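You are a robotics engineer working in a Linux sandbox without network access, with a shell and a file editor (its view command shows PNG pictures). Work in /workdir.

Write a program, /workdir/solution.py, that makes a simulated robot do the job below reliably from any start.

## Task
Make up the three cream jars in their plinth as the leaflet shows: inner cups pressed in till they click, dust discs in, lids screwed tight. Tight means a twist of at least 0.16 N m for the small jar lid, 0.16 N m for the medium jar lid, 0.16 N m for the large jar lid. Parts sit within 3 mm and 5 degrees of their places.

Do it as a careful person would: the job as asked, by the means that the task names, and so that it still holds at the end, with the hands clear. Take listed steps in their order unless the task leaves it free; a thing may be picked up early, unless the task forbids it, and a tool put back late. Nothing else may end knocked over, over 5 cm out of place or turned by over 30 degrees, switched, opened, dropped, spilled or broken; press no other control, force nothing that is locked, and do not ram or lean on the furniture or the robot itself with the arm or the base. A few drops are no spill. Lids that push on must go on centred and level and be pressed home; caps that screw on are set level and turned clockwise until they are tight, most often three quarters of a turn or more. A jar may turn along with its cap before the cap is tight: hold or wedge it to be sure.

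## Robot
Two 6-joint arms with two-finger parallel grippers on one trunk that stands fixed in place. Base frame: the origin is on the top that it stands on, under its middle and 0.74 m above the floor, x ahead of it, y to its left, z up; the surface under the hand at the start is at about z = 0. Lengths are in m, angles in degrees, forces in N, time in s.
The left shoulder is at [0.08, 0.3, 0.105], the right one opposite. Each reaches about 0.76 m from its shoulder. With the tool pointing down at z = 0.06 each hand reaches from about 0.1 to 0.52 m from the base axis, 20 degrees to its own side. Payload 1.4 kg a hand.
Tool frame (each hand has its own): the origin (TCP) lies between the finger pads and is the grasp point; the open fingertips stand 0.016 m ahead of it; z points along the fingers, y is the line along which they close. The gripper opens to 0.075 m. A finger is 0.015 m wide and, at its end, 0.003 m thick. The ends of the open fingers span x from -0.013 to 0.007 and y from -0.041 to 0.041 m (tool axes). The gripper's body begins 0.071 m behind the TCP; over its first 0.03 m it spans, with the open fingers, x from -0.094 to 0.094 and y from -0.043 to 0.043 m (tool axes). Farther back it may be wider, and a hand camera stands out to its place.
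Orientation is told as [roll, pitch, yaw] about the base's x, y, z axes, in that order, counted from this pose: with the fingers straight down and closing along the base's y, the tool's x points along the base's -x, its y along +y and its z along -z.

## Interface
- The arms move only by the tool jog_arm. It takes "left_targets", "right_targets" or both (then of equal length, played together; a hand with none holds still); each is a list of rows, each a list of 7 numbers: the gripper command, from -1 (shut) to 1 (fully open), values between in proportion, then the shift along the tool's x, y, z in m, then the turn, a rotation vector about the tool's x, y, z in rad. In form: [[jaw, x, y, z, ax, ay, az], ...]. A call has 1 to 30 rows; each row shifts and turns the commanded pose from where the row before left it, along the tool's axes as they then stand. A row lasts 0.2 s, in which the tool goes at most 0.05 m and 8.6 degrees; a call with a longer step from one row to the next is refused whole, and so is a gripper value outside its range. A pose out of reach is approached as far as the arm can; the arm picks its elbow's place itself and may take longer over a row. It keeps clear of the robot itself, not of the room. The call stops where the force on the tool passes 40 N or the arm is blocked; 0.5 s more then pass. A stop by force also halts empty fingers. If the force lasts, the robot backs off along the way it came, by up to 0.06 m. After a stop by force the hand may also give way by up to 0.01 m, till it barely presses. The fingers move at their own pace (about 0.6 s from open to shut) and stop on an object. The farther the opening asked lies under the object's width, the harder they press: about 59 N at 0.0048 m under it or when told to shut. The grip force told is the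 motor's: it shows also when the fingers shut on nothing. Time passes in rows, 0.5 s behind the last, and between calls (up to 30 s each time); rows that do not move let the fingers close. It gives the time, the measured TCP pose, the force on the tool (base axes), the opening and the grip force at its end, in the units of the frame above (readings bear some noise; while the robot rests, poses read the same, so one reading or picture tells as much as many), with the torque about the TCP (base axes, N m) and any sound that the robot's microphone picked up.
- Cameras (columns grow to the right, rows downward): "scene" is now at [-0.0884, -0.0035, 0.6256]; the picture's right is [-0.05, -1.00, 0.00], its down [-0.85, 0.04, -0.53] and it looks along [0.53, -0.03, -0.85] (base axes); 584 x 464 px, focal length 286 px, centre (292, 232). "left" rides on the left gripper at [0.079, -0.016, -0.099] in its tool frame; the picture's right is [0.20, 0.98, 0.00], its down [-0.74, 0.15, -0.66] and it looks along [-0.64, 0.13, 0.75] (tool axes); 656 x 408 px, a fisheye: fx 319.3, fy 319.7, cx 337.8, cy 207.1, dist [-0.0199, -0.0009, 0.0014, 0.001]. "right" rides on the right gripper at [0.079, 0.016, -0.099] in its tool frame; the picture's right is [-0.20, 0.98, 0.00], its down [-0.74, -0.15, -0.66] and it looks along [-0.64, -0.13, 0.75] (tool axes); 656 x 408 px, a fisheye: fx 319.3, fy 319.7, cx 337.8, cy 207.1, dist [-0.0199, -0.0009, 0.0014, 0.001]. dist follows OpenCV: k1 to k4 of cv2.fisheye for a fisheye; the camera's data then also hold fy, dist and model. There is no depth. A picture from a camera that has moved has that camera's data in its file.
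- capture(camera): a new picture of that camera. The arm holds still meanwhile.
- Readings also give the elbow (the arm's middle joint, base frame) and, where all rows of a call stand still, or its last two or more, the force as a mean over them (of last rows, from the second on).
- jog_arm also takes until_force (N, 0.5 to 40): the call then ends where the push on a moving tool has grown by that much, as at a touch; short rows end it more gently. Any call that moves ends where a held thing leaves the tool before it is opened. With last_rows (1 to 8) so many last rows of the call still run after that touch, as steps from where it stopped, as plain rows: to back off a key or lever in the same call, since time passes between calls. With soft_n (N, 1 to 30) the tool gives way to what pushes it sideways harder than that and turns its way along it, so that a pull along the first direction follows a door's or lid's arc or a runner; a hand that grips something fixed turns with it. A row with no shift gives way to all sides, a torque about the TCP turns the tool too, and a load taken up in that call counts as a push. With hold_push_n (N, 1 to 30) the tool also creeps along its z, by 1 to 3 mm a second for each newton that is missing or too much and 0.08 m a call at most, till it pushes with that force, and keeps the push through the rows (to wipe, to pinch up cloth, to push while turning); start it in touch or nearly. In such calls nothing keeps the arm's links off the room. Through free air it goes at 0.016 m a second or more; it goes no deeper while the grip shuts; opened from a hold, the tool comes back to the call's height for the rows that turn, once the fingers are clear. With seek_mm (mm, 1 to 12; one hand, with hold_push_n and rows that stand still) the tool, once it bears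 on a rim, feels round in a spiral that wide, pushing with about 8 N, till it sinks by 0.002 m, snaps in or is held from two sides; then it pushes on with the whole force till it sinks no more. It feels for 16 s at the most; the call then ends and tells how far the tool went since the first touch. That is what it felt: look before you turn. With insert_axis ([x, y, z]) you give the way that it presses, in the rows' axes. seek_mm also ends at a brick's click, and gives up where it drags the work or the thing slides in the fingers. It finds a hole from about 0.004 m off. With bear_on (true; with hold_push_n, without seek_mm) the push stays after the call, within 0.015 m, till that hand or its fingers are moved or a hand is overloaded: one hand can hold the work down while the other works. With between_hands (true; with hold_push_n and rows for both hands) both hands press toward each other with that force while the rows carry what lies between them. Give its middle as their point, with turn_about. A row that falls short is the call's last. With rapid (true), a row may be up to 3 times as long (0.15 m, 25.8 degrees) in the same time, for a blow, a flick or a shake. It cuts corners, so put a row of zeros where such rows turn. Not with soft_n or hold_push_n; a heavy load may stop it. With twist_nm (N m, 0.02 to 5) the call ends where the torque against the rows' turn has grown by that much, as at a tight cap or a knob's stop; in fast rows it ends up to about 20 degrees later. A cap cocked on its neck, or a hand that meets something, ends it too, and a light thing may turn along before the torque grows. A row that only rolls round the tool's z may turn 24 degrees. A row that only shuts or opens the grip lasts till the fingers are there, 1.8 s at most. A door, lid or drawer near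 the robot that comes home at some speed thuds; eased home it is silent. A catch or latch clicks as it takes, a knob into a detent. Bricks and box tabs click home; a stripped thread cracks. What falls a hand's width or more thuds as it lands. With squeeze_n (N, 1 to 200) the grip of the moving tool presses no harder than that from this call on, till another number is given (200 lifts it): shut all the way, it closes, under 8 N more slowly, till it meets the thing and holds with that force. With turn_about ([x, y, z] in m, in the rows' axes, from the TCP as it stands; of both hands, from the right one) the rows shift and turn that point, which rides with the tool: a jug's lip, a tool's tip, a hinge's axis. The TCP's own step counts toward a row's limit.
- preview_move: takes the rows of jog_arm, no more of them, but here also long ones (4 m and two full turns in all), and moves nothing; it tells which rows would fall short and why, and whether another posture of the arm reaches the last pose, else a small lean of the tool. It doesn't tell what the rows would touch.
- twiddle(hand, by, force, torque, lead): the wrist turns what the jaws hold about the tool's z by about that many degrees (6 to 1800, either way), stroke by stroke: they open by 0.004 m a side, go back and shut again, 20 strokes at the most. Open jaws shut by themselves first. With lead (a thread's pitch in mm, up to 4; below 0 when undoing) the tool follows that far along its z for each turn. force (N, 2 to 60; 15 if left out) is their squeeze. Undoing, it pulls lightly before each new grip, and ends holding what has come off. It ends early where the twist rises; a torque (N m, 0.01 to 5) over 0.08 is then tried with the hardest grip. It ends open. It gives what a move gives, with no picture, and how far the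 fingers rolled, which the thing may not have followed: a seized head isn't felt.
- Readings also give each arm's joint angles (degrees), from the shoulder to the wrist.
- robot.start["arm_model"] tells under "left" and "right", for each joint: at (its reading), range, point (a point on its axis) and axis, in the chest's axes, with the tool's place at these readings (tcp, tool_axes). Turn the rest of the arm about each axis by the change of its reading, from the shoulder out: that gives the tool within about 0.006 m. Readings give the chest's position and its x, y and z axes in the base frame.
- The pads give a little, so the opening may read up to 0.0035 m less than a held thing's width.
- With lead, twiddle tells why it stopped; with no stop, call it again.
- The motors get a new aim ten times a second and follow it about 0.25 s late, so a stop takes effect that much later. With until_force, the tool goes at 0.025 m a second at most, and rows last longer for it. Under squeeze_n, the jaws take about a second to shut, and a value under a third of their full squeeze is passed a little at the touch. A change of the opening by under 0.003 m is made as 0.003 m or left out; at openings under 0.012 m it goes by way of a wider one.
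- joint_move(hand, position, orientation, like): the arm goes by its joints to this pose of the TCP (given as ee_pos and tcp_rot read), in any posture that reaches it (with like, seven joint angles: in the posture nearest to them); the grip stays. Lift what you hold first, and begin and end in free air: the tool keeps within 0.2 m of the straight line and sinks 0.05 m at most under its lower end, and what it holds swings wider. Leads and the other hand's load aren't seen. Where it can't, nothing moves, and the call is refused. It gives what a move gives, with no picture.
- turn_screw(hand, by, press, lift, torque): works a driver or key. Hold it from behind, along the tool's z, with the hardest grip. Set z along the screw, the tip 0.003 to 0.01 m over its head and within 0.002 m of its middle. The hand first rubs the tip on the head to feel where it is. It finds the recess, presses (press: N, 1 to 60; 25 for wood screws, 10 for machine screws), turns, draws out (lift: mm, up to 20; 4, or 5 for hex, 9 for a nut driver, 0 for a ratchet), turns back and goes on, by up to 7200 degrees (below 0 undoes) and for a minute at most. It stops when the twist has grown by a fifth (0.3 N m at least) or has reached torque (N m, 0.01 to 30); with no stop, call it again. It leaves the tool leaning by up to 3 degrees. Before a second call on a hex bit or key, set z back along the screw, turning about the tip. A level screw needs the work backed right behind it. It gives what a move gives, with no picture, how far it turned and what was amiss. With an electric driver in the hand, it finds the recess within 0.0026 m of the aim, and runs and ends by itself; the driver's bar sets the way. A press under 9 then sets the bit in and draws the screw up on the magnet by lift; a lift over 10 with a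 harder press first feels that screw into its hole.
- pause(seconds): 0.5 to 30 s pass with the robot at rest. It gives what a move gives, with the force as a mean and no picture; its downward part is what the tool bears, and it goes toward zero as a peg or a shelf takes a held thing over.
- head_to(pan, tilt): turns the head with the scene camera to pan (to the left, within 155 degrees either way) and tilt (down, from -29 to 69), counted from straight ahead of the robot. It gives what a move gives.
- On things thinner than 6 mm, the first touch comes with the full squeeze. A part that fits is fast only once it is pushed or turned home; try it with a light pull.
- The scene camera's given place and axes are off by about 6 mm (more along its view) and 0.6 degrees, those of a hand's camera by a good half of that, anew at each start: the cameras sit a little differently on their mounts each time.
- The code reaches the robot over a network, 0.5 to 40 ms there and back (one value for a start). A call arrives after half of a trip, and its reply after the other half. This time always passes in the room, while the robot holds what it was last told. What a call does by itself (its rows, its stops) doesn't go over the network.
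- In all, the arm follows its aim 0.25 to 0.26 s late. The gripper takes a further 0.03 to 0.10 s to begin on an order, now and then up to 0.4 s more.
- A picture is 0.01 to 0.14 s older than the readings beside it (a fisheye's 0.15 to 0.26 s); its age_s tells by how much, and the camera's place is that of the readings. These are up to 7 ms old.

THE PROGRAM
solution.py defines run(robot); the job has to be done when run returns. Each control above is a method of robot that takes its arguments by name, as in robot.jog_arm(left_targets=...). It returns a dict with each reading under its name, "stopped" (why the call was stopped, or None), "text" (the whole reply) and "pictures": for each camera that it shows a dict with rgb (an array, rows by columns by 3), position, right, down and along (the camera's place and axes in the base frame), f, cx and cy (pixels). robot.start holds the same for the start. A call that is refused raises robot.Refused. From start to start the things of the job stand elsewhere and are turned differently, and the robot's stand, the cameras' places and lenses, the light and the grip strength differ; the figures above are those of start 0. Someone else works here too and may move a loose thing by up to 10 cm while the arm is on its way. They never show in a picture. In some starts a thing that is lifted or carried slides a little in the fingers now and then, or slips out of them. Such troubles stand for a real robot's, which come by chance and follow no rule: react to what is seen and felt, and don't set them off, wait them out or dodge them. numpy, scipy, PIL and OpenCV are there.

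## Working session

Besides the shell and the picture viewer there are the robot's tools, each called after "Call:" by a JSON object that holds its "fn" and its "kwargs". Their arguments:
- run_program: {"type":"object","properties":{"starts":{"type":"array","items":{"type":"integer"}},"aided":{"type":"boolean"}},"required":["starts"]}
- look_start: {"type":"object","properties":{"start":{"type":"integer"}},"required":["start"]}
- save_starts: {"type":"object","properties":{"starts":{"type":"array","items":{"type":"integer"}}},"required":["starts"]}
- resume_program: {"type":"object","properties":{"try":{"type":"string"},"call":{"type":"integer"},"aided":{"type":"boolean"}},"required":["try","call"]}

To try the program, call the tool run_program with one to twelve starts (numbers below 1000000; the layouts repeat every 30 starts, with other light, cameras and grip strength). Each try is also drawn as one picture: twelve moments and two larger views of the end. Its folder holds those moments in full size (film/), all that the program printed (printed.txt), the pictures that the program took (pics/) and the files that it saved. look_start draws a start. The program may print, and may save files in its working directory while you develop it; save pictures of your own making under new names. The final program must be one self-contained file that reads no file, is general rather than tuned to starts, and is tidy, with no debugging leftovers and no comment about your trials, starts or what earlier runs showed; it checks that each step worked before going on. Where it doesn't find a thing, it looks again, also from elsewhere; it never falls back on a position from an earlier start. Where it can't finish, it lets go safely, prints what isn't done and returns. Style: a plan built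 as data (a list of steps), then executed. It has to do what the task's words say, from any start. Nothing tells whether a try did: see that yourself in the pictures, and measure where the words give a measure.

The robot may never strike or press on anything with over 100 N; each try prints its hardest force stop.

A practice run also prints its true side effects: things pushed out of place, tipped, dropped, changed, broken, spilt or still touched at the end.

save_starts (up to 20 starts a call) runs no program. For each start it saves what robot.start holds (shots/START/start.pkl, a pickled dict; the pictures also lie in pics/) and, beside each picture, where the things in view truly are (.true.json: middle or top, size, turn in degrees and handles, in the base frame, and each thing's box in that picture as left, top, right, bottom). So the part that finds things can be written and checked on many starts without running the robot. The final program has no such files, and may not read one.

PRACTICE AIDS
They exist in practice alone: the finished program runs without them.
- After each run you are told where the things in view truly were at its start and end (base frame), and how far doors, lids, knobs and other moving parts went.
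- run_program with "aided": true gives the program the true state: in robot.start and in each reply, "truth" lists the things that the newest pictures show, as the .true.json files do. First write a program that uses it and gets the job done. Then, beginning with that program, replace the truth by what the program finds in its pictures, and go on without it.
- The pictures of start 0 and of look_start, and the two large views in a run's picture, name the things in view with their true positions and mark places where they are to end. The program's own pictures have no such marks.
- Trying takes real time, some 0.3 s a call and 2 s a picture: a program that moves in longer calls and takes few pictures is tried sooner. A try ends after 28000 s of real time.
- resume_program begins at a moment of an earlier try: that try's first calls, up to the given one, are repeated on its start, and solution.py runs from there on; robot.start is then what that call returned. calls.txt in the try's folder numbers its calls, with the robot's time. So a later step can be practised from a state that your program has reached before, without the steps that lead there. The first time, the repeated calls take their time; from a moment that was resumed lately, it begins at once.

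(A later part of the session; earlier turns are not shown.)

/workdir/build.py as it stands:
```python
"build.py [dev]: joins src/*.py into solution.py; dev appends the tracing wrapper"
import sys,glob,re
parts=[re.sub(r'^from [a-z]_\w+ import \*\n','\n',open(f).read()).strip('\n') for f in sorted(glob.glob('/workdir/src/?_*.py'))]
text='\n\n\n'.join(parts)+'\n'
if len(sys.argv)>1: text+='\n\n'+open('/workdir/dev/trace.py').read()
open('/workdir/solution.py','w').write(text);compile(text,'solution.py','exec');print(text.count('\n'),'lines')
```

```bash
cd /workdir && cat src/j_steps.py dev/trace.py
```

```text
from i_cell import *
# ---------------------------------------------------------------- the steps


def find_bench(cell):
    """Finds the plinth, and the parts roughly."""
    bench, data = cell.bench, cell.robot.start["pictures"]["scene"]
    plinth = find_plinth(Picture(data, camera_pose(data)))
    for pan, pitch in ((0, 58), (0, 66), (20, 55), (-20, 55)):
        if plinth is None:
            cell.robot.head_to(pan=pan, tilt=pitch)
            plinth = find_plinth(cell.scene())
    if plinth is None:
        raise Trouble("the plinth is nowhere to be seen")
    bench.plinth, bench.board = plinth, plinth @ pose(p=(BOARD_SHIFT, 0, -PLINTH_TOP))
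    cell.overview()


def calibrate(cell, arm):
    """Learns where an arm's fingers and camera truly are."""
    fingers = arm.chain.finger_views or study_fingers(arm, cell.robot.start["pictures"][arm.side])
    for goal in calibration_poses(arm, cell.bench):
        if arm.leaned(goal) is not None:
            cell.go(arm, arm.leaned(goal))
            if not fingers:
                arm.take(cell.robot.pause(seconds=0.5))
                fingers = study_fingers(arm, cell.robot.capture(camera=arm.side)["pictures"][arm.side])
            snap(arm, cell.bench)
    if not fingers or len(arm.chain.views) < CALIBRATION_VIEWS / 2:
        raise Trouble("the hand camera does not make out the fingers and the plinth")


def sight_jar(picture, bench, jar):
    """Finds where a jar stands in its pocket."""
    prior = near(bench.seat(jar), (0.001, 0.001, 0.0003), (0.3 * DEG, 0.3 * DEG, 2 * DEG))
    fit = picture.find(jar.shape, [bench.seat(jar)], 0.003, lambda _: prior, bench.things([jar]))
    if fit.support > 0.45 and fit.count > 20:
        jar.pose = fit.pose


def line_up(cell, arm, yaw):
    """Brings the held part just over its entry, by what the hand camera shows of both."""
    bench, part = cell.bench, arm.held
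    entry = ENTRY[part.kind](part)

    def above(rise):
        tool = tool_at_seat(bench, part, arm.grip, yaw, entry + rise)
        return arm.leaned(tool, carry(tool, arm.grip[:3, 3]))

    cell.go(arm, above(0.022))
    for attempt in range(5):
        picture, seen = cell.see_hold(arm)
        if part.kind != "jar":
            sight_jar(picture, bench, bench.stack(part)[0])
        goal = above(0.003)
        if not seen or goal is None or angle(arm.grip[:3, 2], -UP) > 10 * DEG:
            raise Trouble("it has slid askew in the fingers")
        shift, turn = arm.miss(goal, arm.grip[:3, 3])
        if attempt and np.hypot(*shift[:2]) < 0.0005 + 0.0002 * attempt and turn < 1.5 * DEG:
            return
        if not attempt:
            arm.settle(above(0.018), 0.0015, arm.grip[:3, 3], 0.004, tries=2)
            arm.glide(goal, 0.3)
        arm.settle(goal, 0.0005, arm.grip[:3, 3], tries=6)


def height_over_seat(bench, part, place):
    return place[2, 3] - bench.seat(part)[2, 3]


def lower(cell, arm, feel):
    """Lets the held part down with a light push; tells whether it went in."""
    part, axis = arm.held, list(-arm.grip[:3, 2])
    slack = {"jar": 0.004, "cup": part.height - 0.016, "disc": 0.003, "lid": 0.0065}[part.kind]
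    options = {"seek_mm": 3} if feel else {}
    arm.still(int(ENTRY[part.kind](part) / 0.002) + 5, hold_push_n=4, insert_axis=axis, **options)
    if height_over_seat(cell.bench, part, arm.tool @ arm.grip) > slack and not feel:
        arm.still(6, hold_push_n=6, insert_axis=axis)
    cell.check_hold(arm)
    return height_over_seat(cell.bench, part, arm.tool @ arm.grip) < slack


def sight_seated(cell, arm, part):
    """Looks at a part on its seat; gives how high over it and how tilted it is, or None."""
    bench, picture = cell.bench, snap(arm, cell.bench)
    seat = bench.seat(part)
    spin = bearing(seat[:3, :3].T @ part.pose[:3, 0]) if part.kind == "disc" else 0.0
    guesses = [seat @ pose(rot(UP * spin), UP * rise) for rise in (0, 0.004)]
    fit = picture.find(part.shape, guesses, 0.003, lambda guess: near(guess, (0.002, 0.002, 0.004), 3 * DEG),
                       bench.things([part]))
    if fit.support < 0.45 or np.linalg.norm(fit.pose[:2, 3] - seat[:2, 3]) > 0.003:
        return None
    part.pose = fit.pose
    return height_over_seat(bench, part, fit.pose), tilt(fit.pose)


def put_in(cell, part):
    """Fetches a part and sets it on its seat. A lid is started on its thread."""
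    arm = cell.fetch(part)
    for attempt in range(4):
        option = seating(arm, cell.bench, part, arm.grip)
        if option is None:
            raise Trouble("its place is out of reach")
        line_up(cell, arm, option[1])
        if lower(cell, arm, feel=attempt >= 2):
            break
        arm.glide(backed(arm.tool, 0.015), 0.4)
    else:
        raise Trouble("it does not go in")
    if part.kind == "lid":
        stroke(cell, arm, part)
    cell.release(arm)
    arm.spread(OPEN)
    seen = sight_seated(cell, arm, part)
    most = {"jar": 0.002, "cup": 0.012, "disc": 0.0022, "lid": 0.0065}[part.kind]
    if seen is None or seen[0] > most or seen[1] > 4.5 * DEG:
        raise Trouble("it does not sit right")
    part.home = True
    if part.kind == "jar":
        part.pose = cell.bench.seat(part)


def come_over(cell, part, height):
    """Brings the nearer hand, upright, over a jar's axis and looks; gives the arm and its yaw."""
    bench, jar = cell.bench, cell.bench.stack(part)[0]
    options = [(arm, roll_range(arm, jar.pose[:3, 3], height)) for arm in cell.arms]
    arm, yaws = max(options, key=lambda option: len(option[1]) + 8 * (option[0] is cell.nearest_hand(jar.middle)))
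    if len(yaws) < 6:
        raise Trouble("its place is out of reach")
    return arm, yaws


def press_home(cell, cup):
    """Presses on a cup's flange with the fingertips, harder and harder, till it clicks."""
    bench, jar = cell.bench, cell.bench.stack(cup)[0]
    top = bench.seat(cup)[2, 3] + cup.height
    arm, yaws = come_over(cell, cup, top + TIP + 0.008)
    yaw = min(yaws[2:-2], key=lambda other: abs(wrap(other - yaw_of(arm.tool))))
    tips, snaps = UP * TIP, arm.snaps
    cell.go(arm, arm.leaned(over(jar.pose[:3, 3], yaw, cup.pose[2, 3] + cup.height + TIP + 0.02)))
    sight_jar(snap(arm, bench), bench, jar)
    arm.spread(2 * cup.half - 0.0175)
    for force in (20, 26, 30):
        goal = over(jar.pose[:3, 3], yaw, cup.pose[2, 3] + cup.height + TIP + 0.004)
        arm.glide(goal, 0.4)
        arm.settle(goal, 0.0007, tips)
        for push in (8, 14, force):
            if arm.snaps == snaps:
                arm.still(6, hold_push_n=push)
        withdraw(arm, 0.008, 0.004)
        if arm.snaps > snaps:
            break
    withdraw(arm, 0.008, 0.008)
    arm.spread(OPEN)
    seen = sight_seated(cell, arm, cup)
    if seen is None or seen[0] > 0.002 or arm.snaps == snaps:
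        raise Trouble("it has not clicked home")


def stroke(cell, arm, lid, step=5 * DEG, most=np.inf):
    """Turns the held lid clockwise as far as the wrist goes; gives the turn and whether the twist rose."""
    axis, start = cell.bench.stack(lid)[0].pose[:3, 3], arm.tool
    centred = shifted(start, (axis - carry(start, arm.grip[:3, 3])) * (1, 1, 0))
    reads = []
    for turn in np.arange(step, min(most, 230 * DEG), step):
        joints = arm.joints_for(turned(centred, rot(-UP * turn), axis))
        if arm.chain.room(joints) < JOINT_MARGIN:
            break
        reads.append(arm.chain.read(joints))
    before = arm.joints[5]
    stopped = bool(reads) and arm.follow(reads, hold_push_n=SCREW_PUSH, twist_nm=TWIST)["stopped"]
    return arm.joints[5] - before, bool(stopped) and "torque" in stopped


SCREW_PUSH, TWIST = 10, 0.26


def regrip(cell, arm, lid, yaw):
    """Rolls the open hand to a yaw round the lid and shuts it there."""
    axis, height = cell.bench.stack(lid)[0].pose[:3, 3], lid.pose[2, 3] + lid.tips + TIP
    here = over(axis, yaw_of(arm.tool), height)
    arm.glide(here, 0.4)
    turn = wrap(yaw - arm.azimuth(axis)) - wrap(yaw_of(here) - arm.azimuth(axis))
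    marks = [turned(here, rot(UP * turn * share), axis) for share in np.linspace(0, 1, 2 + int(abs(turn) / (7.5 * DEG)))[1:]]
    arm.follow([arm.chain.read(arm.joints_for(mark)) for mark in marks])
    arm.settle(marks[-1], 0.0008, UP * TIP, tries=6)
    arm.shut(lid.squeeze)
    if abs(arm.opening - lid.width) > 0.005:
        raise Trouble("the fingers did not shut on it")
    arm.grip = inverse(hold_pose(lid, 0.0))


def screw_tight(cell, lid):
    """Turns a lid stroke by stroke, pressing it down, till the twist rises with the lid on its seat."""
    bench, jar = cell.bench, cell.bench.stack(lid)[0]
    arm, yaws = come_over(cell, lid, lid.pose[2, 3] + lid.tips + TIP + 0.002)
    yaw = min(yaws, key=lambda other: abs(wrap(other - yaw_of(arm.tool))))
    cell.go(arm, arm.leaned(over(jar.pose[:3, 3], yaw, lid.pose[2, 3] + lid.height + TIP + 0.016)))
    sight_jar(snap(arm, bench), bench, jar)
    arm.spread(lid.width + 0.016)
    tight, total = False, 0.0
    try:
        arm.glide(over(jar.pose[:3, 3], yaw, lid.pose[2, 3] + lid.tips + TIP), 0.4)
        for _ in range(20):
            regrip(cell, arm, lid, yaws[0])
            turn, stopped = stroke(cell, arm, lid)
            for _ in range(6):
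                if stopped and not tight:
                    more, stopped = stroke(cell, arm, lid, 2 * DEG)
                    turn, tight = turn + more, stopped and more < 20 * DEG
            arm.spread(lid.width + 0.016)
            total += turn
            lid.pose = shifted(lid.pose, -UP * np.clip(turn / (2 * np.pi) * 0.003, 0, max(0, height_over_seat(bench, lid, lid.pose))))
            if tight or total > 1000 * DEG:
                break
    finally:
        arm.spread(lid.width + 0.016)
        withdraw(arm, lid.height - lid.tips + 0.004)
    arm.spread(OPEN)
    seen = sight_seated(cell, arm, lid)
    if not tight or seen is None or seen[0] > 0.002 or seen[1] > 4 * DEG:
        raise Trouble("it is not tight on its seat")


def clear_hands(cell):
    for arm in cell.arms:
        park(arm, cell.bench)


# ---------------------------------------------------------------- the plan

ATTEMPTS = 6


@dataclass
class Step:
    name: str
    action: object
    arguments: tuple = ()
    needs: tuple = ()        # names of the steps that must be done first


def make_plan(cell):
    plan = [Step("find the plinth", find_bench)]
    plan += [Step(f"calibrate the {arm.side} arm", calibrate, (arm,), (plan[0].name,)) for arm in cell.arms]
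    last = dict.fromkeys(range(len(SIZES)), tuple(step.name for step in plan))
    for kind, actions in (("jar", [("put in the {}", put_in)]),
                          ("cup", [("put in the {}", put_in), ("press the {} home", press_home)]),
                          ("disc", [("put in the {}", put_in)]),
                          ("lid", [("put on the {}", put_in), ("screw the {} tight", screw_tight)])):
        for size, (words, action) in itertools.product(last, actions):
            part = cell.bench.parts[kind, size]
            plan.append(Step(words.format(part.name), action, (part,), last[size]))
            last[size] = (plan[-1].name,)
    return plan + [Step("take the hands clear", clear_hands)]


def carry_out(cell, step):
    """Tries a step until it has worked; tells whether it has."""
    for _ in range(ATTEMPTS):
        try:
            step.action(cell, *step.arguments)
            return True
        except (Trouble, cell.robot.Refused) as trouble:
            print(f"{step.name}: {trouble}")
            cell.let_go()
    return False


def run(robot):
    cell, done = Cell(robot), set()
    plan = make_plan(cell)
    for step in plan:
        if done.issuperset(step.needs) and carry_out(cell, step):
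            done.add(step.name)
    left = [step.name for step in plan if step.name not in done]
    print("Not done: " + "; ".join(left) if left else "All three jars are made up.")
# ======== development tracing (not part of the final program)
import time as _time, traceback as _tb, pickle as _pk, os as _os
np.set_printoptions(precision=1, suppress=True, linewidth=250)
_S = np.r_[[1e3] * 3, [1 / DEG] * 3]
_LOG = open('log.txt', 'w', buffering=1)
class _R:
    def __init__(s, robot, most=4000): s._r, s.n, s.most, s.start, s.Refused, s.truth, s.t = robot, 0, most, robot.start, robot.Refused, {}, 0
    def __getattr__(s, k):
        f = getattr(s._r, k)
        def g(*a, **kw):
            s.n += 1
            if s.n > s.most or _time.time() - _T0 > 3000: raise SystemExit('too many calls')
            r = f(*a, **kw); s.t = r.get('time', s.t)
            s.truth.update({t['name']: t for t in r.get('truth') or []})
            ex = [l for l in r['text'].split('\n') if l.startswith('heard')]
            if r.get('stopped') or ex: _L('   !', k, r.get('stopped'), ex, {a: b for a, b in kw.items() if 'targets' not in a})
            return r
        return g
def _L(*a): print(_rb.n, '%.0f' % _rb.t, *a, file=_LOG)
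def _wrap(name, after, owner=None):
    old = getattr(owner, name) if owner else globals()[name]
    def new(*a, **k):
        try: r = old(*a, **k)
        except Trouble as e: _L(' ', name, 'TROUBLE', e); raise
        after(r, *a, **k); return r
    setattr(owner, name, new) if owner else globals().__setitem__(name, new)
def _st(arm):
    r, s = arm.reply, arm.side
    return f"{s[0]} p{arm.tool[:3, 3] * 1e3} q6 {arm.joints[5] / DEG:.0f} room {arm.chain.room(arm.joints) / DEG:.0f} F{r.get(s + '_mean force') or r[s + '_ft_force']} M{r[s + '_moment'][2]} w{arm.opening * 1e3:.1f}"
def _pp(p): return p.name + (' None' if p.pose is None else f' {p.middle * 1e3} t{tilt(p.pose) / DEG:.0f}')
def _tt(p):
    t = _rb.truth.get(p.name)
    return '' if not t else f" TRUE {np.array(t['centre']) * 1e3} t{t['tilt']} y{t['yaw']} {t['foot_top_z']}"
_last = {}
_find = Picture.find
def _f(s, shape, *a, **k):
    r = _find(s, shape, *a, **k); _last[id(shape)] = r; _last['pic'] = s; return r
Picture.find = _f
def _sup(shape): r = _last.get(id(shape)); return '' if r is None else f's{r.support:.2f}/{r.count}'
def _show(shape, name):
    pic, fit = _last['pic'], _last[id(shape)]
    im = cv2.resize(np.uint8(pic.rgb), None, fx=2, fy=2, interpolation=cv2.INTER_CUBIC)
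    for p in pic.edges(shape, fit.pose)[1]: cv2.circle(im, tuple(np.int32(((p + .5) * 2 - .5) * 8)), 6, (0, 255, 255), -1, cv2.LINE_AA, 3)
    cv2.imwrite(f'v{_rb.n:04d}_{name}.jpg', im[..., ::-1])
_wrap('survey', lambda r, pic, b, loose, *a: _L('  survey', [p.name[0] + p.kind for p in r], 'none', [p.name[0] + p.kind for p in loose if p.pose is None]))
_wrap('overview', lambda r, c: _L(' overview', '; '.join(_pp(p) for p in c.bench.loose() if not p.sure)), Cell)
_wrap('choose', lambda r, c, p, s: _L('  choose', _pp(p), [a.side for a in s], r and (r.arm.side, 'pitch %.0f' % (angle(r.hold[:3, 2], -UP) / DEG), r.opening)), Cell)
_wrap('poise', lambda r, c, p, g: _L('  poise', r, _pp(p), _sup(p.shape), _tt(p)), Cell)
_wrap('shut', lambda r, a, s: _L('  shut', _st(a)), Arm)
_wrap('settle', lambda r, a, g, w, pt=(0, 0, 0), *x, **k: r or _L('  unsettled', a.miss(g, pt)[0] * 1e3, '%.1f' % (a.miss(g)[1] / DEG)), Arm)
_wrap('study_grip', lambda r, a, pic: (_L('  grip', r, _sup(a.held.shape), a.grip[:3, 3] * 1e3, a.grip[:2, 2] / DEG, 'w%.1f' % (a.opening * 1e3)), _last[id(a.held.shape)].support < .55 and _show(a.held.shape, 'grip')))
_wrap('sight_jar', lambda r, pic, b, j: _L('  jar', _sup(j.shape), pose_step(inverse(b.seat(j)) @ j.pose) * _S))
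_wrap('anchor', lambda r, a, b, *x: _L('   plinth', _sup(PLINTH), 'views', len(a.chain.views), pose_step(inverse(b.plinth) @ a.trim @ b.plinth) * _S))
_wrap('move_plinth', lambda r, b, p: _L('  PLINTH MOVED', p[:3, 3] * 1e3, bearing(p[:3, 0]) / DEG), Bench)
_wrap('line_up', lambda r, c, a, y: _L('  lined', (a.tool @ a.grip)[:3, 3] * 1e3 - c.bench.seat(a.held)[:3, 3] * 1e3, 'tilt %.1f' % (tilt(a.tool @ a.grip) / DEG), _st(a)))
_wrap('lower', lambda r, c, a, **k: _L('  lower', r, k, (a.tool @ a.grip)[:3, 3] * 1e3 - c.bench.seat(a.held)[:3, 3] * 1e3, _st(a)))
_wrap('sight_seated', lambda r, c, a, p: (_L('  seated', r and 'h%.1f t%.1f' % (r[0] * 1e3, r[1] / DEG), _sup(p.shape), _tt(p)), _last[id(p.shape)].support < .55 and _show(p.shape, 'seated')))
_wrap('stroke', lambda r, c, a, l, *x, **k: _L('  stroke %.0f' % (r[0] / DEG), r[1], _st(a), 'off', (a.tool[:2, 3] - c.bench.stack(l)[0].pose[:2, 3]) * 1e3))
_wrap('set_down', lambda r, c, a, t: _L('  set down', _st(a)), Cell)
_wrap('calibrate', lambda r, c, a: _L(' errors', a.chain.errors[:6] * _S, a.chain.errors[6:12] / DEG, a.chain.errors[12:] * _S))
_wrap('study_fingers', lambda r, a, d: _L(' fingers', r, _sup(hand_shape(round(a.opening, 4)))))
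_still = Arm.still
def _s(a, n, **k):
    r = _still(a, n, **k)
    if k.get('hold_push_n', 0) > 6: _L('  push', k['hold_push_n'], _st(a))
    return r
Arm.still = _s
_carry = carry_out
def carry_out(cell, step):
    _L('STEP', step.name); r = _carry(cell, step); _L('DONE' if r else 'FAILED', step.name, 'real %.0f' % (_time.time() - _T0)); return r
_run = run
def run(robot):
    global _rb, _T0
    _T0 = _time.time(); _rb = _R(robot)
    try: _run(_rb)
    except BaseException: _tb.print_exc(file=_LOG); print(_tb.format_exc()[-600:])
    print('calls', _rb.n, 'time %.0f' % _rb.t, 'real %.0f' % (_time.time() - _T0))
```

```bash
cd /workdir && cat solution.py; ls runs/011_start9 runs/014_start9 runs/012_start9| head -60; cat runs/014_start9/printed.txt | cut -c1-220 | head -40; grep -v "   plinth" runs/011_start9/log.txt | cut -c1-190 | head -150
```

```text
import numpy as np
def run(robot):
    def TT(tag,r):
        print(tag,r['left_ee_pos'],r['left_tcp_rot'],r['left_ft_force'],r.get('left_mean force'))
    j=2*.0245/.075-1
    for k in (8,25,25,30,30,30,30): r=robot.jog_arm(left_targets=[[j,0,0,0,0,0,0]]*3,hold_push_n=k);TT(k,r)
    print(r['text'][-500:])
    for k in (1,1,1): TT('ease',robot.jog_arm(left_targets=[[j,0,0,0,0,0,0]]*5,hold_push_n=k))
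    for k in (.008,.008,.008): TT('up',robot.jog_arm(left_targets=[[j,0,0,-k,0,0,0]]))
    print([(t['centre'],t['tilt']) for t in robot.capture(camera='left')['truth'] if t['name']=='small outer jar'])
runs/011_start9:
calls.txt
film
film.png
log.txt
pics
printed.txt
solution.py

runs/012_start9:
calls.txt
film
film.png
pics
printed.txt
solution.py

runs/014_start9:
calls.txt
film
film.png
pics
printed.txt
solution.py
8 [0.343, 0.0425, 0.0766] [-2.8, -2.0, -118.4] [2.9, -3.8, 5.2] [1.01, -1.36, 3.06]
25 [0.3425, 0.0424, 0.0746] [-1.4, -2.1, -118.2] [0.6, -2.3, 11.6] [1.33, -2.84, 10.16]
25 [0.3421, 0.0422, 0.0733] [0.1, -1.7, -118.4] [-1.4, -2.3, 16.7] [-0.3, -1.96, 16.27]
30 [0.3422, 0.0422, 0.0727] [1.0, -1.8, -118.4] [-2.3, -1.8, 22.9] [-1.8, -1.2, 21.3]
30 [0.342, 0.0424, 0.0718] [1.6, -1.6, -118.5] [-3.8, 0.5, 25.3] [-3.05, -0.57, 25.0]
30 [0.3417, 0.0431, 0.0706] [1.9, -1.2, -118.5] [-4.6, 1.4, 27.1] [-3.54, -0.13, 27.08]
30 [0.3414, 0.0435, 0.0684] [1.8, -1.1, -118.5] [-4.6, 0.1, 28.3] [-4.42, 0.1, 27.68]
.1505]
right_tcp_rot: [-0.5, -0.1, -60.7]
right_ft_force: [0.8, -0.4, -0.7]
right_mean force: [0.42, -0.3, 0.13]
right_moment: [0.01, 0.01, 0.0]
right_gripper_width: 0.0749
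right_finger_force: 0.1
right_joint angles: [-63.5, -8.0, 0.0, 106.2, 81.6, 90.5, -2.8]
right_elbow: [0.0531, -0.2849, 0.3659]
left joints allow a turn about the tool's z of: [40.0, -200.0]
chest position: [0.0001, 0.0, 0.1049]
chest axes: [[1.0, 0.0, 0.0003], [0.0, 1.0, 0.0], [-0.0003, 0.0, 1.0]]
head pan, tilt: [-3.3, 61.0]
ease [0.3428, 0.0423, 0.0734] [0.9, -1.0, -118.5] [-5.2, 1.8, 12.7] [-5.07, 1.87, 16.56]
ease [0.3434, 0.0422, 0.0738] [-0.2, -1.3, -118.4] [-3.3, 1.9, 7.8] [-3.83, 2.32, 7.97]
ease [0.3435, 0.0422, 0.074] [-0.3, -1.4, -118.4] [-3.8, 1.2, 4.3] [-3.48, 2.48, 5.09]
up [0.3434, 0.0426, 0.075] [-1.1, -1.6, -118.2] [-3.6, 4.0, -0.8] None
up [0.3419, 0.0447, 0.0763] [-2.4, -1.6, -118.1] [-1.9, 1.3, -1.1] None
up [0.3421, 0.045, 0.0828] [-2.5, -1.6, -118.1] [-1.8, 2.7, -1.5] None
[([0.348, 0.03, 0.041], 0)]
0 0 STEP find the plinth
3 7  overview small outer jar [363.9 257.7  27.5] t3; medium outer jar [443.7 -24.9  29.5] t3; large outer jar [274.1 296.4  30.4] t13; small inner cup [251.3  17.8  25.6] t1; medium inner c
3 7 DONE find the plinth real 12
3 7 STEP calibrate the left arm
3 7  fingers True s0.83/86
27 46  errors [-8.1 -3.5  0.4 -0.2 -0.9  0.4] [-0.   0.9 -0.7 -1.7  2.4 -4.1] [ 0.6  1.2 -2.4 -0.7 -0.2 -0. ]
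27 46 DONE calibrate the left arm real 42
27 46 STEP calibrate the right arm
27 46  fingers True s0.90/92
53 78  errors [ 4.5  1.8 -3.1 -0.3 -0.4  0.3] [ 0.1  0.2 -0.6  0.9 -0.6  2. ] [-1.9  0.2  0.9 -0.2  0.1  0. ]
53 78 DONE calibrate the right arm real 68
53 78 STEP put in the small outer jar
53 78   choose small outer jar [363.9 257.7  27.5] t3 ['left', 'right'] ('left', 'pitch 0', 0.06)
57 87   survey ['sjar'] none []
57 87   choose small outer jar [361.5 254.8  26.5] t1 ['left', 'right'] ('left', 'pitch 0', 0.06)
60 91   poise True small outer jar [361.6 255.6  26.7] t1 s0.78/103  TRUE [362. 247.  27.] t0 y-7.0 [0.008, 0.046]
70 100   unsettled [ 1.7 -0.5  0.7] 0.4
71 102   shut l p[360.3 256.1  37. ] q6 5 room 27 F[0.97, 0.02, -0.17] M-0.02 w41.6
74 104   grip True s0.83/98 [-2.5  0.4 30. ] [ 0.1 -0.2] w41.6
79 111   grip True s0.63/76 [-2.7  0.7 30.2] [-0.  -0.4] w41.6
87 117   unsettled [ 0.1 -0.7 -2.1] 0.1
89 118   grip True s0.68/80 [-2.5  0.6 30.1] [-0.2 -0.2] w41.6
95 123   unsettled [-0.5 -0.3 -0.1] 0.2
97 124   grip True s0.65/77 [-2.4  0.5 30. ] [-0.2 -0.2] w41.6
103 128   unsettled [ 0.7  0.2 -1. ] 0.2
105 129   grip True s0.64/75 [-2.4  0.5 30. ] [-0.2 -0.2] w41.6
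105 129   lined [-0.6 -0.3 13.2] tilt 0.2 l p[348.2  38.5  66. ] q6 -42 room 13 F[-1.03, 1.24, -1.65] M0.01 w41.6
107 133   lower True {'feel': False} [ 0.6 -0.7 -0.3] l p[349.   38.3  52.5] q6 -42 room 17 F[1.97, -1.52, 3.55] M0.11 w41.6
114 139   seated h-0.4 t0.2 s0.75/85  TRUE [348.  29.  41.] t0 y-91.0 [0.022, 0.06]
114 139 DONE put in the small outer jar real 148
114 139 STEP put in the medium outer jar
114 139   choose medium outer jar [443.7 -24.9  29.5] t3 ['right'] ('right', 'pitch 0', 0.068)
120 156   survey ['mdisc', 'ldisc', 'mjar'] none []
120 156   choose medium outer jar [439.7 -24.6  29. ] t1 ['right'] ('right', 'pitch 0', 0.068)
123 164   poise True medium outer jar [439.9 -24.2  29.9] t1 s0.68/90  TRUE [438. -32.  30.] t0 y111.0 [0.008, 0.051]
133 175   shut r p[439.7 -23.5  42.5] q6 97 room 16 F[-1.18, -0.57, 0.11] M-0.01 w50.0
136 177   grip True s0.69/85 [-0.5 -0.5 35. ] [-0.7  0.7] w50.0
141 182   grip True s0.74/92 [-0.8 -0.7 34.7] [-0.2  1. ] w50.0
148 188   unsettled [-1.6 -0.6 -0.8] 0.3
150 189   grip True s0.75/91 [-0.7 -0.5 34.6] [-0.2  0.9] w50.0
153 191   grip True s0.76/91 [-0.7 -0.5 34.6] [-0.2  0.9] w50.0
153 191   lined [ 0.2  0.2 11.2] tilt 0.3 r p[349.1 -39.6  68.6] q6 35 room 17 F[-0.01, -0.06, -0.32] M0.0 w50.0
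154 193   lower True {'feel': False} [ 1.1  0.1 -1.4] r p[349.9 -39.8  55.9] q6 35 room 20 F[1.37, 0.97, 2.59] M0.0 w50.0
161 200   seated h-1.1 t0.2 s0.75/86  TRUE [348. -47.  44.] t0 y-179.0 [0.022, 0.065]
161 200 DONE put in the medium outer jar real 219
161 200 STEP put in the large outer jar
161 200   choose large outer jar [274.1 296.4  30.4] t13 ['right'] ('left', 'pitch 16', 0.075)
167 216   survey ['ljar'] none []
167 216   choose large outer jar [274.3 294.5  30.8] t12 ['right'] ('left', 'pitch 8', 0.075)
170 219   poise True large outer jar [274.6 294.2  30.7] t11 s0.66/93  TRUE [275. 287.  30.] t11 y-36.0 [0.0, 0.061]
175 226   shut l p[273.7 296.4  42.9] q6 -114 room 4 F[0.47, 0.76, 0.75] M0.04 w57.7
178 228   grip True s0.67/81 [-4.   0.3 35.7] [ 7.4 -0.1] w57.7
183 235   grip True s0.62/82 [-5.8 -0.2 40.3] [10.5  0.6] w57.7
183 235   survey ['mcup', 'sdisc'] none []
190 246   set down l p[93.2 82.5 82.2] q6 -99 room 19 F[1.5, 0.5, -2.5] M0.01 w73.8
190 246   choose large outer jar [104.7  75.4  22.6] t0 ['right'] ('right', 'pitch 0', 0.075)
197 266   survey ['ljar', 'scup', 'lcup', 'sdisc'] none []
197 266   choose large outer jar [105.7  76.1  22.2] t0 ['right'] ('right', 'pitch 0', 0.075)
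200 274   poise True large outer jar [106.1  76.8  22.9] t0 s0.67/90  TRUE [105.  71.  23.] t0 y-111.0 [0.0, 0.046]
206 281   shut r p[105.9  77.2  36.8] q6 96 room 22 F[-0.25, -1.15, 0.01] M0.01 w57.7
209 283   grip True s0.72/80 [ 0.2 -0.1 36.9] [-0.3  0.1] w57.7
214 289   grip True s0.82/105 [ 0.5 -0.2 36.6] [-0.3  0.4] w57.7
222 296   unsettled [1.7 1.2 4.6] 0.5
224 297   grip True s0.78/101 [ 0.5 -0.1 36.6] [-0.3  0.2] w57.7
230 301   grip True s0.82/103 [ 0.6 -0.2 36.6] [-0.4  0.3] w57.7
230 301   lined [-0.  -0.1 13.8] tilt 0.2 r p[ 350.7 -123.8   73.1] q6 25 room 20 F[-0.76, -0.93, -1.45] M0.03 w57.7
232 305   lower False {'feel': False} [4.4 2.1 7.6] r p[ 354.5 -121.9   66.9] q6 25 room 23 F[2.56, 1.41, 6.3] M0.02 w57.7
238 310   grip True s0.82/106 [ 0.4 -0.2 36.7] [-0.2  0.4] w57.7
243 313   grip True s0.84/105 [ 0.5 -0.2 36.6] [-0.3  0.3] w57.7
243 313   lined [ 0.3 -0.1 13.6] tilt 0.3 r p[ 350.9 -124.    73. ] q6 25 room 21 F[-0.06, -0.08, -0.68] M0.02 w57.7
244 316   lower True {'feel': False} [ 1.   0.1 -2.3] r p[ 351.4 -123.8   57.1] q6 25 room 24 F[0.7, 0.23, 2.32] M-0.01 w57.7
251 322   seated h-0.8 t0.2 s0.76/86  TRUE [ 348. -131.   45.] t0 y-90.0 [0.022, 0.068]
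251 322 DONE put in the large outer jar real 360
251 322 STEP put in the small inner cup
251 322   choose small inner cup [253.3  17.1  25.5] t1 ['left', 'right'] ('left', 'pitch 0', 0.05)
257 335   survey ['scup', 'lcup'] none []
257 335   choose small inner cup [252.5  17.3  24.9] t1 ['left', 'right'] ('left', 'pitch 0', 0.05)
260 338   poise True small inner cup [252.8  17.3  24.8] t1 s0.87/122  TRUE [251.  11.  25.] t0 y-149.0 [0.008, 0.043]
268 347   shut l p[253.4  17.9  49.8] q6 -2 room 23 F[-0.26, 0.26, 0.88] M0.0 w31.1
271 349   grip True s0.73/94 [-0.7  0.2 42.9] [-0.1  0.2] w31.1
276 355   grip True s0.61/78 [-0.7  0.  43. ] [-0.6  1.4] w31.1
276 355   jar s0.77/48 [ 0.4  0.4 -0.1 -0.1  0.  -1. ]
285 362   unsettled [ 1.  -0.6 -0.3] 0.3
287 363   grip True s0.61/79 [-1.   0.3 43.6] [-0.3  0.4] w31.1
287 363   jar s0.71/25 [ 0.3  0.2  0.  -0.   0.1 -0.1]
293 368   unsettled [-0.2 -0.7  1.4] 0.3
295 368   grip True s0.56/72 [-0.9  0.1 43.3] [-0.3  1. ] w31.1
295 368   jar s0.66/16 [ 0.3  0.2  0.  -0.   0.1 -0.1]
301 373   unsettled [ 0.4  1.3 -2.5] 0.5
303 374   grip True s0.61/79 [-0.8  0.1 43.3] [-0.4  0.8] w31.1
303 374   jar s0.72/35 [ 0.1  0.5 -0.  -0.1  0.  -0.6]
309 378   unsettled [-0.8 -0.2  2.2] 0.1
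311 380   grip True s0.56/72 [-0.8  0.1 43.2] [-0.3  1. ] w31.1
311 380   jar s0.68/17 [ 0.1  0.5 -0.  -0.1  0.  -0.6]
311 380   lined [ 0.4  0.1 34.5] tilt 0.4 l p[349.7  38.2 105.5] q6 -69 room 8 F[-0.05, -0.27, 0.43] M0.0 w31.1
312 384   lower True {'feel': False} [ 1.  -0.2  6.9] l p[350.   38.1  77.9] q6 -70 room 15 F[1.77, -2.27, 3.6] M0.01 w31.1
319 390   seated h2.1 t1.0 s0.79/86  TRUE [348.  30.  46.] t0 y155.0 [0.029, 0.063]
319 390 DONE put in the small inner cup real 425
319 390 STEP press the small inner cup home
322 392   jar s0.75/22 [-1.1  0.6 -0.2 -0.   0.2 -0.1]
332 403   unsettled [ 1.4 -0.5 -0. ] 0.5
333 405   push 8 l p[347.9  36.6  80.3] q6 -71 room 14 F[1.18, -2.11, 5.23] M-0.04 w24.1
334 407   push 14 l p[348.1  37.6  79.3] q6 -71 room 16 F[0.84, -2.68, 10.86] M-0.02 w24.1
335 408    ! jog_arm None ['heard: snap'] {'hold_push_n': 20}
335 408   push 20 l p[348.2  37.7  78.4] q6 -71 room 17 F[-0.15, -2.01, 16.2] M-0.02 w24.1
342 414   seated h4.6 t6.6 s0.66/71  TRUE [345.  30.  48.] t8 y155.0 [0.028, 0.067]
347 418   jar s0.39/14 [-1.1  0.6 -0.2 -0.   0.2 -0.1]
353 427   push 8 l p[347.8  37.5  79.8] q6 -71 room 14 F[2.55, -2.57, 3.61] M-0.01 w24.1
354 428   push 14 l p[348.5  38.5  79.3] q6 -71 room 17 F[1.6, -2.86, 10.28] M-0.03 w24.1
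355 430   push 20 l p[348.1  38.6  78.6] q6 -71 room 19 F[-0.25, -1.46, 15.49] M0.01 w24.1
366 438   unsettled [-1.3  3.1 -0.3] 0.8
367 440   push 8 l p[348.8  34.9  80.1] q6 -71 room 15 F[2.02, -2.69, 3.83] M-0.01 w24.1
368 442   push 14 l p[349.3  35.5  79.2] q6 -71 room 17 F[0.86, -2.69, 10.54] M-0.01 w24.1
369 444   push 26 l p[348.7  35.5  78.4] q6 -70 room 20 F[-1.06, -1.37, 18.5] M-0.01 w24.1
380 452   unsettled [-1.2 -1.1 -0.5] 0.4
381 453   push 8 l p[351.1  35.9  80. ] q6 -71 room 15 F[2.7, -2.45, 2.79] M-0.01 w24.1
382 455   push 14 l p[351.4  36.4  79.2] q6 -71 room 17 F[1.71, -2.52, 10.26] M-0.03 w24.1
383 457   push 30 l p[351.3  36.6  78.1] q6 -70 room 21 F[-0.92, -0.88, 18.44] M0.02 w24.1
390 462   seated h0.4 t2.0 s0.77/69  TRUE [347.  30.  45.] t1 y155.0 [0.027, 0.063]
395 466   jar s0.69/15 [-1.1  0.6 -0.2 -0.   0.2 -0.1]
399 474   push 8 l p[349.   37.4  80.6] q6 -71 room 15 F[2.35, -3.49, 5.98] M-0.02 w25.5
400 476   push 14 l p[349.5  38.3  80.3] q6 -71 room 17 F[1.18, -2.79, 10.35] M0.01 w25.5
401 478   push 20 l p[348.9  38.   79.7] q6 -71 room 19 F[-0.29, -1.86, 16.27] M-0.01 w25.5
411 486   push 8 l p[348.5  36.8  80.1] q6 -71 room 15 F[2.64, -2.36, 7.15] M-0.03 w25.5
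412 488   push 14 l p[348.3  36.7  79.8] q6 -71 room 16 F[2.55, -2.31, 11.39] M-0.05 w25.5
413 489   push 26 l p[348.5  37.7  78.9] q6 -71 room 19 F[0.57, -1.55, 18.91] M-0.04 w25.5
424 498   unsettled [ 1.2 -0.6  2.2] 0.7
425 499   push 8 l p[347.5  36.8  79.6] q6 -71 room 13 F[2.56, -1.01, 8.14] M-0.03 w25.5
426 501   push 14 l p[347.2  36.9  79.4] q6 -71 room 14 F[3.2, -2.12, 12.59] M-0.03 w25.5
427 503   push 30 l p[346.3  37.1  78.3] q6 -70 room 19 F[1.58, -0.52, 20.09] M-0.03 w25.5
434 508   seated h2.9 t7.3 s0.69/69  TRUE [345.  30.  47.] t9 y155.0 [0.027, 0.068]
439 512   jar s0.34/17 [-1.1  0.6 -0.2 -0.   0.2 -0.1]
444 520   push 8 l p[347.7  36.9  78.8] q6 -71 room 15 F[1.97, -2.93, 3.98] M0.01 w23.8
445 522   push 14 l p[348.1  37.8  78.4] q6 -71 room 17 F[1.57, -2.85, 10.48] M0.0 w23.8
446 524   push 20 l p[348.   37.8  78.3] q6 -71 room 19 F[-0.24, -2.08, 15.85] M0.02 w23.8
457 533   push 8 l p[347.9  37.2  79.2] q6 -71 room 15 F[2.67, -2.66, 3.71] M0.01 w23.8
458 535   push 14 l p[347.7  38.1  78.5] q6 -71 room 17 F[1.38, -2.12, 10.13] M0.01 w23.8
459 537   push 26 l p[347.6  38.3  77.8] q6 -71 room 20 F[-0.96, -1.34, 18.4] M0.0 w23.8
470 545   unsettled [ 0.7 -0.5  0.8] 0.4
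471 547   push 8 l p[348.4  35.7  79.3] q6 -71 room 14 F[2.55, -2.24, 3.54] M0.0 w23.8
472 548   push 14 l p[348.2  36.2  78.6] q6 -71 room 16 F[1.64, -2.31, 10.14] M-0.01 w23.8
473 550   push 30 l p[347.9  36.3  77.5] q6 -70 room 20 F[-0.99, -1.08, 19.27] M-0.03 w23.8
480 556   seated h0.4 t2.0 s0.80/79  TRUE [347.  30.  45.] t2 y155.0 [0.027, 0.063]
485 560   jar s0.82/17 [-1.1  0.6 -0.2 -0.   0.2 -0.1]
494 571   push 8 l p[349.3  34.6  80.6] q6 -71 room 15 F[2.27, -2.18, 4.2] M-0.01 w23.4
495 573   push 14 l p[349.2  34.8  79.8] q6 -71 room 17 F[1.35, -2.05, 10.4] M-0.02 w23.4
496 575   push 20 l p[349.2  35.   79.5] q6 -71 room 19 F[0.0, -1.36, 16.11] M0.01 w23.8
507 583   unsettled [ 6.6 -5.1  2.3] 1.9
508 585   push 8 l p[338.8  45.2  70.7] q6 -71 room 13 F[1.33, -1.47, 5.55] M0.01 w23.4
509 586   push 14 l p[339.4  46.1  68.1] q6 -70 room 15 F[1.5, -1.66, 10.58] M-0.01 w23.4
```

```bash
cd /workdir && git add -A src build.py dev/trace.py >/dev/null 2>&1; git -c user.name=a -c user.email=a@b commit -qm "first complete program" ; grep -n "left the tool" -B12 -A12 runs/011_start9/log.txt | cut -c1-170 | head -60; grep -c "   plinth" runs/011_start9/log.txt; grep -c capture runs/011_start9/calls.txt; grep "   plinth" runs/011_start9/log.txt | awk 'NR%8==0' | cut -c1-120 | head -30
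```

```text
275-694 791    ! jog_arm None ['heard: snap'] {'hold_push_n': 20}
276-694 791   push 20 r p[ 349.5 -123.6   85.2] q6 -2 room 20 F[1.57, 1.04, 16.38] M-0.01 w40.6
277-701 796    plinth s0.77/47 views 16 [-0.1  0.6  0.1  0.   0.   0. ]
278-701 796   seated h0.1 t0.8 s0.78/77  TRUE [ 349. -131.   49.] t0 y-138.0 [0.028, 0.07]
279-701 796 DONE press the large inner cup home real 992
280-701 796 STEP put in the medium dust disc
281-701 796   choose medium dust disc [ 437.3 -150.9   17.7] t2 ['right'] ('right', 'pitch 0', 0.020499999999999997)
282-705 800   survey ['mdisc', 'ldisc'] none []
283-705 800   choose medium dust disc [ 436.5 -152.7   17. ] t2 ['right'] ('right', 'pitch 0', 0.020499999999999997)
284-708 802   poise True medium dust disc [ 437.  -152.2   17.1] t1 s0.91/91  TRUE [ 435. -160.   16.] t0 y-167.0 [0.008, 0.024]
285-713 812   shut r p[ 437.2 -152.6   33. ] q6 5 room 21 F[0.18, 0.12, 1.03] M-0.02 w2.4
286-716 814   grip True s0.93/56 [ 0.2  0.2 23.7] [0.1 0. ] w2.4
287:719 819    ! jog_arm stopped in row 1 (right hand): the held thing left the tool; the commanded pose is now the measured one [] {}
288-719 819   line_up TROUBLE the hand met something on its way
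289-723 823    plinth s0.74/50 views 17 [ 0.3  0.3 -0.1  0.1  0.   0.1]
290-723 823   survey ['ldisc'] none ['mdisc']
291-725 831  overview medium dust disc [ 118.7 -362.4   11.4] t15; small jar lid [ 272.4 -395.3   17.7] t17; medium jar lid [ 322.7 -305.2   23.8] t8; large jar lid [ 353
292-725 831   choose medium dust disc [ 118.7 -362.4   11.4] t15 ['right'] ('right', 'pitch 0', 0.020499999999999997)
293-729 842   survey ['slid', 'llid'] none ['mdisc']
294-732 853  overview medium dust disc [  78.6 -388.3   12. ] t17; medium jar lid [ 322.6 -305.3   23.6] t7
295-732 853   choose medium dust disc [  78.6 -388.3   12. ] t17 ['right'] ('right', 'pitch 0', 0.020499999999999997)
296-735 858   survey [] none ['mdisc']
297-737 863  overview medium dust disc [ 71.9 401.6  12. ] t17; medium jar lid [ 322.6 -305.1   23.6] t7
298-737 863   choose medium dust disc [ 71.9 401.6  12. ] t17 ['right'] ('left', 'pitch 0', 0.020499999999999997)
299-740 871   survey [] none ['mdisc']
134
295
27 46    plinth s0.91/168 views 8 [ 0.8  0.1 -0.1 -0.1 -0.  -0. ]
53 78    plinth s0.90/212 views 8 [ 0.4  0.1  0.4  0.2 -0.   0.1]
123 164    plinth s0.86/118 views 9 [ 0.3 -0.5 -0.2  0.2  0.1  0.1]
238 310    plinth s0.75/55 views 12 [ 0.3 -0.5 -0.8  0.1 -0.2  0.1]
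342 414    plinth s0.67/59 views 14 [-0.2 -2.2  0.2  0.   0.1 -0.4]
536 611    plinth s0.66/51 views 14 [-0.7  0.   0.8  0.1  0.1 -0.1]
678 768    plinth s0.77/56 views 15 [ 0.1  0.7  0.1  0.1 -0.1  0.1]
759 932    plinth s0.72/63 views 16 [ 0.7 -0.3 -0.8  0.  -0.1  0.1]
838 1149    plinth s0.66/57 views 19 [ 0.1  0.5 -0.3  0.1 -0.1 -0. ]
895 1300    plinth s0.70/54 views 19 [ 0.   0.2  0.1 -0.   0.1  0.1]
970 1507    plinth s0.80/60 views 16 [ 0.7 -0.2 -0.4  0.  -0.   0.2]
1027 1665    plinth s0.69/63 views 19 [ 0.2  0.4  0.   0.1 -0.   0. ]
1085 1820    plinth s0.76/62 views 16 [-1.4 -1.2 -0.5 -0.1  0.  -0.3]
1199 2136    plinth s0.67/58 views 19 [-0.2  0.1 -0.9  0.2 -0.1 -0.1]
1276 2353    plinth s0.69/58 views 20 [ 0.1  0.  -0.2  0.1 -0.1 -0.1]
1338 2515    plinth s0.73/49 views 16 [-0.2 -0.3 -0.8  0.  -0.  -0.1]bash: git: command not found
```

```bash
cd /workdir && mkdir -p bak && cp -r src bak/src_01 && sed -n 14,60p runs/011_start9/log.txt | cut -c1-130 | sed -n 8,47p; sed -n 205,275p runs/011_start9/log.txt | grep -v "unsettled\|push" | cut -c1-130
```

```text
41 66    plinth s0.91/226 views 4 [-0.3 -0.4 -0.4 -0.1  0.  -0. ]
44 69    plinth s0.91/214 views 5 [-0.  -0.3  0.3 -0.1  0.1 -0. ]
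47 73    plinth s0.92/204 views 6 [-0.4 -0.3 -0.   0.  -0.   0.1]
50 76    plinth s0.93/209 views 7 [ 0.  -0.3  0.4  0.1 -0.   0. ]
53 78    plinth s0.90/212 views 8 [ 0.4  0.1  0.4  0.2 -0.   0.1]
53 78  errors [ 4.5  1.8 -3.1 -0.3 -0.4  0.3] [ 0.1  0.2 -0.6  0.9 -0.6  2. ] [-1.9  0.2  0.9 -0.2  0.1  0. ]
53 78 DONE calibrate the right arm real 68
53 78 STEP put in the small outer jar
53 78   choose small outer jar [363.9 257.7  27.5] t3 ['left', 'right'] ('left', 'pitch 0', 0.06)
57 87    plinth s0.89/54 views 9 [ 0.5  0.2 -0.4 -0.1  0.   0.1]
57 87   survey ['sjar'] none []
57 87   choose small outer jar [361.5 254.8  26.5] t1 ['left', 'right'] ('left', 'pitch 0', 0.06)
60 91   poise True small outer jar [361.6 255.6  26.7] t1 s0.78/103  TRUE [362. 247.  27.] t0 y-7.0 [0.008, 0.046]
70 100   unsettled [ 1.7 -0.5  0.7] 0.4
71 102   shut l p[360.3 256.1  37. ] q6 5 room 27 F[0.97, 0.02, -0.17] M-0.02 w41.6
74 104   grip True s0.83/98 [-2.5  0.4 30. ] [ 0.1 -0.2] w41.6
79 111    plinth s0.81/122 views 10 [ 0.2 -0.6 -0.3  0.1  0.1  0.2]
79 111   grip True s0.63/76 [-2.7  0.7 30.2] [-0.  -0.4] w41.6
87 117   unsettled [ 0.1 -0.7 -2.1] 0.1
89 118    plinth s0.72/116 views 10 [-0.4 -0.8 -0.1  0.   0.1 -0. ]
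89 118   grip True s0.68/80 [-2.5  0.6 30.1] [-0.2 -0.2] w41.6
95 123   unsettled [-0.5 -0.3 -0.1] 0.2
97 124    plinth s0.74/91 views 10 [ 0.1 -0.5 -0.5 -0.   0.   0. ]
97 124   grip True s0.65/77 [-2.4  0.5 30. ] [-0.2 -0.2] w41.6
103 128   unsettled [ 0.7  0.2 -1. ] 0.2
105 129    plinth s0.74/112 views 10 [ 0.3 -0.3 -0.6  0.  -0.   0.1]
105 129   grip True s0.64/75 [-2.4  0.5 30. ] [-0.2 -0.2] w41.6
105 129   lined [-0.6 -0.3 13.2] tilt 0.2 l p[348.2  38.5  66. ] q6 -42 room 13 F[-1.03, 1.24, -1.65] M0.01 w41.6
107 133   lower True {'feel': False} [ 0.6 -0.7 -0.3] l p[349.   38.3  52.5] q6 -42 room 17 F[1.97, -1.52, 3.55] M0.11 w41.6
114 139    plinth s0.71/182 views 10 [ 0.5 -0.4 -0.4  0.1  0.1  0.1]
114 139   seated h-0.4 t0.2 s0.75/85  TRUE [348.  29.  41.] t0 y-91.0 [0.022, 0.06]
114 139 DONE put in the small outer jar real 148
114 139 STEP put in the medium outer jar
114 139   choose medium outer jar [443.7 -24.9  29.5] t3 ['right'] ('right', 'pitch 0', 0.068)
120 156    plinth s0.87/132 views 9 [ 0.1 -0.6 -0.3  0.   0.1  0.1]
120 156   survey ['mdisc', 'ldisc', 'mjar'] none []
120 156   choose medium outer jar [439.7 -24.6  29. ] t1 ['right'] ('right', 'pitch 0', 0.068)
123 164    plinth s0.86/118 views 9 [ 0.3 -0.5 -0.2  0.2  0.1  0.1]
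123 164   poise True medium outer jar [439.9 -24.2  29.9] t1 s0.68/90  TRUE [438. -32.  30.] t0 y111.0 [0.008, 0.051]
133 175   shut r p[439.7 -23.5  42.5] q6 97 room 16 F[-1.18, -0.57, 0.11] M-0.01 w50.0
536 611   jar s0.74/15 [-1.1  0.6 -0.2 -0.   0.2 -0.1]
580 657    plinth s0.66/51 views 14 [ 2.5 -1.   1.  -0.1  0.   0. ]
580 657   seated h0.7 t3.5 s0.77/72  TRUE [347.  30.  46.] t4 y155.0 [0.027, 0.064]
580 657 FAILED press the small inner cup home real 824
580 657 STEP put in the medium inner cup
580 657   choose medium inner cup [  74.2 -144.8   18.6] t0 ['right'] ('right', 'pitch 0', 0.057999999999999996)
586 673   survey ['mcup', 'sdisc'] none []
586 673   choose medium inner cup [  74.4 -141.7   19.6] t0 ['right'] ('right', 'pitch 0', 0.057999999999999996)
589 675   poise True medium inner cup [  74.5 -141.    19.7] t0 s0.79/113  TRUE [  72. -146.   20.] t0 y126.0 [0.0, 0.04]
595 683   shut r p[  74.6 -141.7   45.5] q6 7 room 30 F[-0.07, 0.63, 1.29] M-0.01 w38.1
598 685   grip True s0.72/91 [-2.3 -0.4 47.2] [ 0.1 -0. ] w38.1
603 692   grip True s0.78/98 [-1.9 -0.3 46.4] [0.3 0.1] w38.1
603 692   jar s0.81/45 [-0.1 -0.2 -0.  -0.1  0.   0.6]
613 699   grip True s0.77/97 [-1.8 -0.3 46.4] [ 0.2 -0. ] w38.1
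613 699   jar s0.76/36 [ 0.   0.4  0.  -0.1 -0.1  1. ]
613 699   lined [ 0.4 -0.2 42.5] tilt 0.3 r p[348.5 -38.7 116.7] q6 58 room 7 F[0.84, 0.25, 0.03] M0.02 w38.1
614 705   lower True {'feel': False} [1.5 0.6 7.9] r p[349.4 -38.   82.1] q6 58 room 16 F[3.29, 1.78, 3.59] M0.02 w38.8
621 711    plinth s0.63/51 views 13 [ 0.2 -0.3 -0.4 -0.2 -0.1  0. ]
621 711   seated h0.8 t0.5 s0.85/94  TRUE [348. -46.  49.] t0 y27.0 [0.029, 0.068]
621 711 DONE put in the medium inner cup real 882
621 711 STEP press the medium inner cup home
624 713    plinth s0.64/47 views 13 [ 0.1 -0.5 -0.4 -0.1 -0.1  0. ]
624 713   jar s0.86/18 [ 0.   0.4  0.  -0.1 -0.1  1. ]
637 729    plinth s0.65/50 views 13 [ 0.5 -0.9 -0.2  0.  -0.1 -0.1]
637 729   seated h-0.1 t0.3 s0.81/89  TRUE [348. -47.  47.] t0 y27.0 [0.028, 0.067]
637 729 DONE press the medium inner cup home real 906
637 729 STEP put in the large inner cup
637 729   choose large inner cup [169.6  -2.6  20.7] t1 ['right'] ('right', 'pitch 0', 0.066)
641 736    plinth s0.86/47 views 14 [-0.2  0.2 -0.  -0.   0.   0.1]
641 736   survey ['lcup'] none []
641 736   choose large inner cup [169.6  -2.3  21.5] t1 ['right'] ('right', 'pitch 0', 0.066)
644 738   poise True large inner cup [169.9  -1.3  21.3] t1 s0.83/116  TRUE [169.  -8.  21.] t0 y-106.0 [0.0, 0.043]
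654 748   shut r p[169.7  -1.7  50.5] q6 7 room 27 F[0.16, 0.0, -0.11] M0.01 w46.2
657 750   grip True s0.69/88 [-0.9 -0.4 52. ] [-0.2  0.1] w46.2
662 756    plinth s0.69/71 views 15 [ 0.4  0.2 -1.5  0.1 -0.5  0. ]
662 756   grip True s0.70/88 [-1.5 -0.3 55.4] [0.5 0.1] w45.8
662 756   jar s0.79/47 [-0.6 -0.4 -0.2  0.  -0.2 -0.2]
672 764    plinth s0.72/64 views 15 [ 0.3  0.5 -0.9  0.4 -0.   0. ]
672 764   grip True s0.68/86 [-1.5 -0.3 55.3] [0.5 0.2] w45.8
672 764   jar s0.83/45 [-0.4 -0.5 -0.1 -0.  -0.2 -0.1]
678 768    plinth s0.77/56 views 15 [ 0.1  0.7  0.1  0.1 -0.1  0.1]
678 768   grip True s0.71/90 [-1.6 -0.2 55.4] [0.5 0. ] w45.8
678 768   jar s0.79/32 [-0.1  0.1  0.   0.  -0.1 -0.1]
678 768   lined [-0.3 -0.3 44.3] tilt 0.3 r p[ 348.8 -123.9  127.6] q6 -1 room 7 F[0.34, -0.24, 0.59] M0.07 w45.8
679 773   lower True {'feel': False} [0.5 0.6 1.5] r p[ 349.5 -123.1   84.8] q6 -1 room 17 F[1.88, 0.89, 3.35] M0.02 w46.5
686 780    plinth s0.80/63 views 15 [ 0.1  0.6 -0.1  0.1 -0.   0. ]
686 780   seated h0.8 t0.6 s0.83/91  TRUE [ 348. -131.   50.] t0 y-138.0 [0.029, 0.071]
686 780 DONE put in the large inner cup real 969
686 780 STEP press the large inner cup home
689 782    plinth s0.82/64 views 15 [ 0.4  0.2 -0.6 -0.  -0.1 -0. ]
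689 782   jar s0.89/28 [-0.9 -0.2 -0.1  0.1 -0.  -0.4]
```

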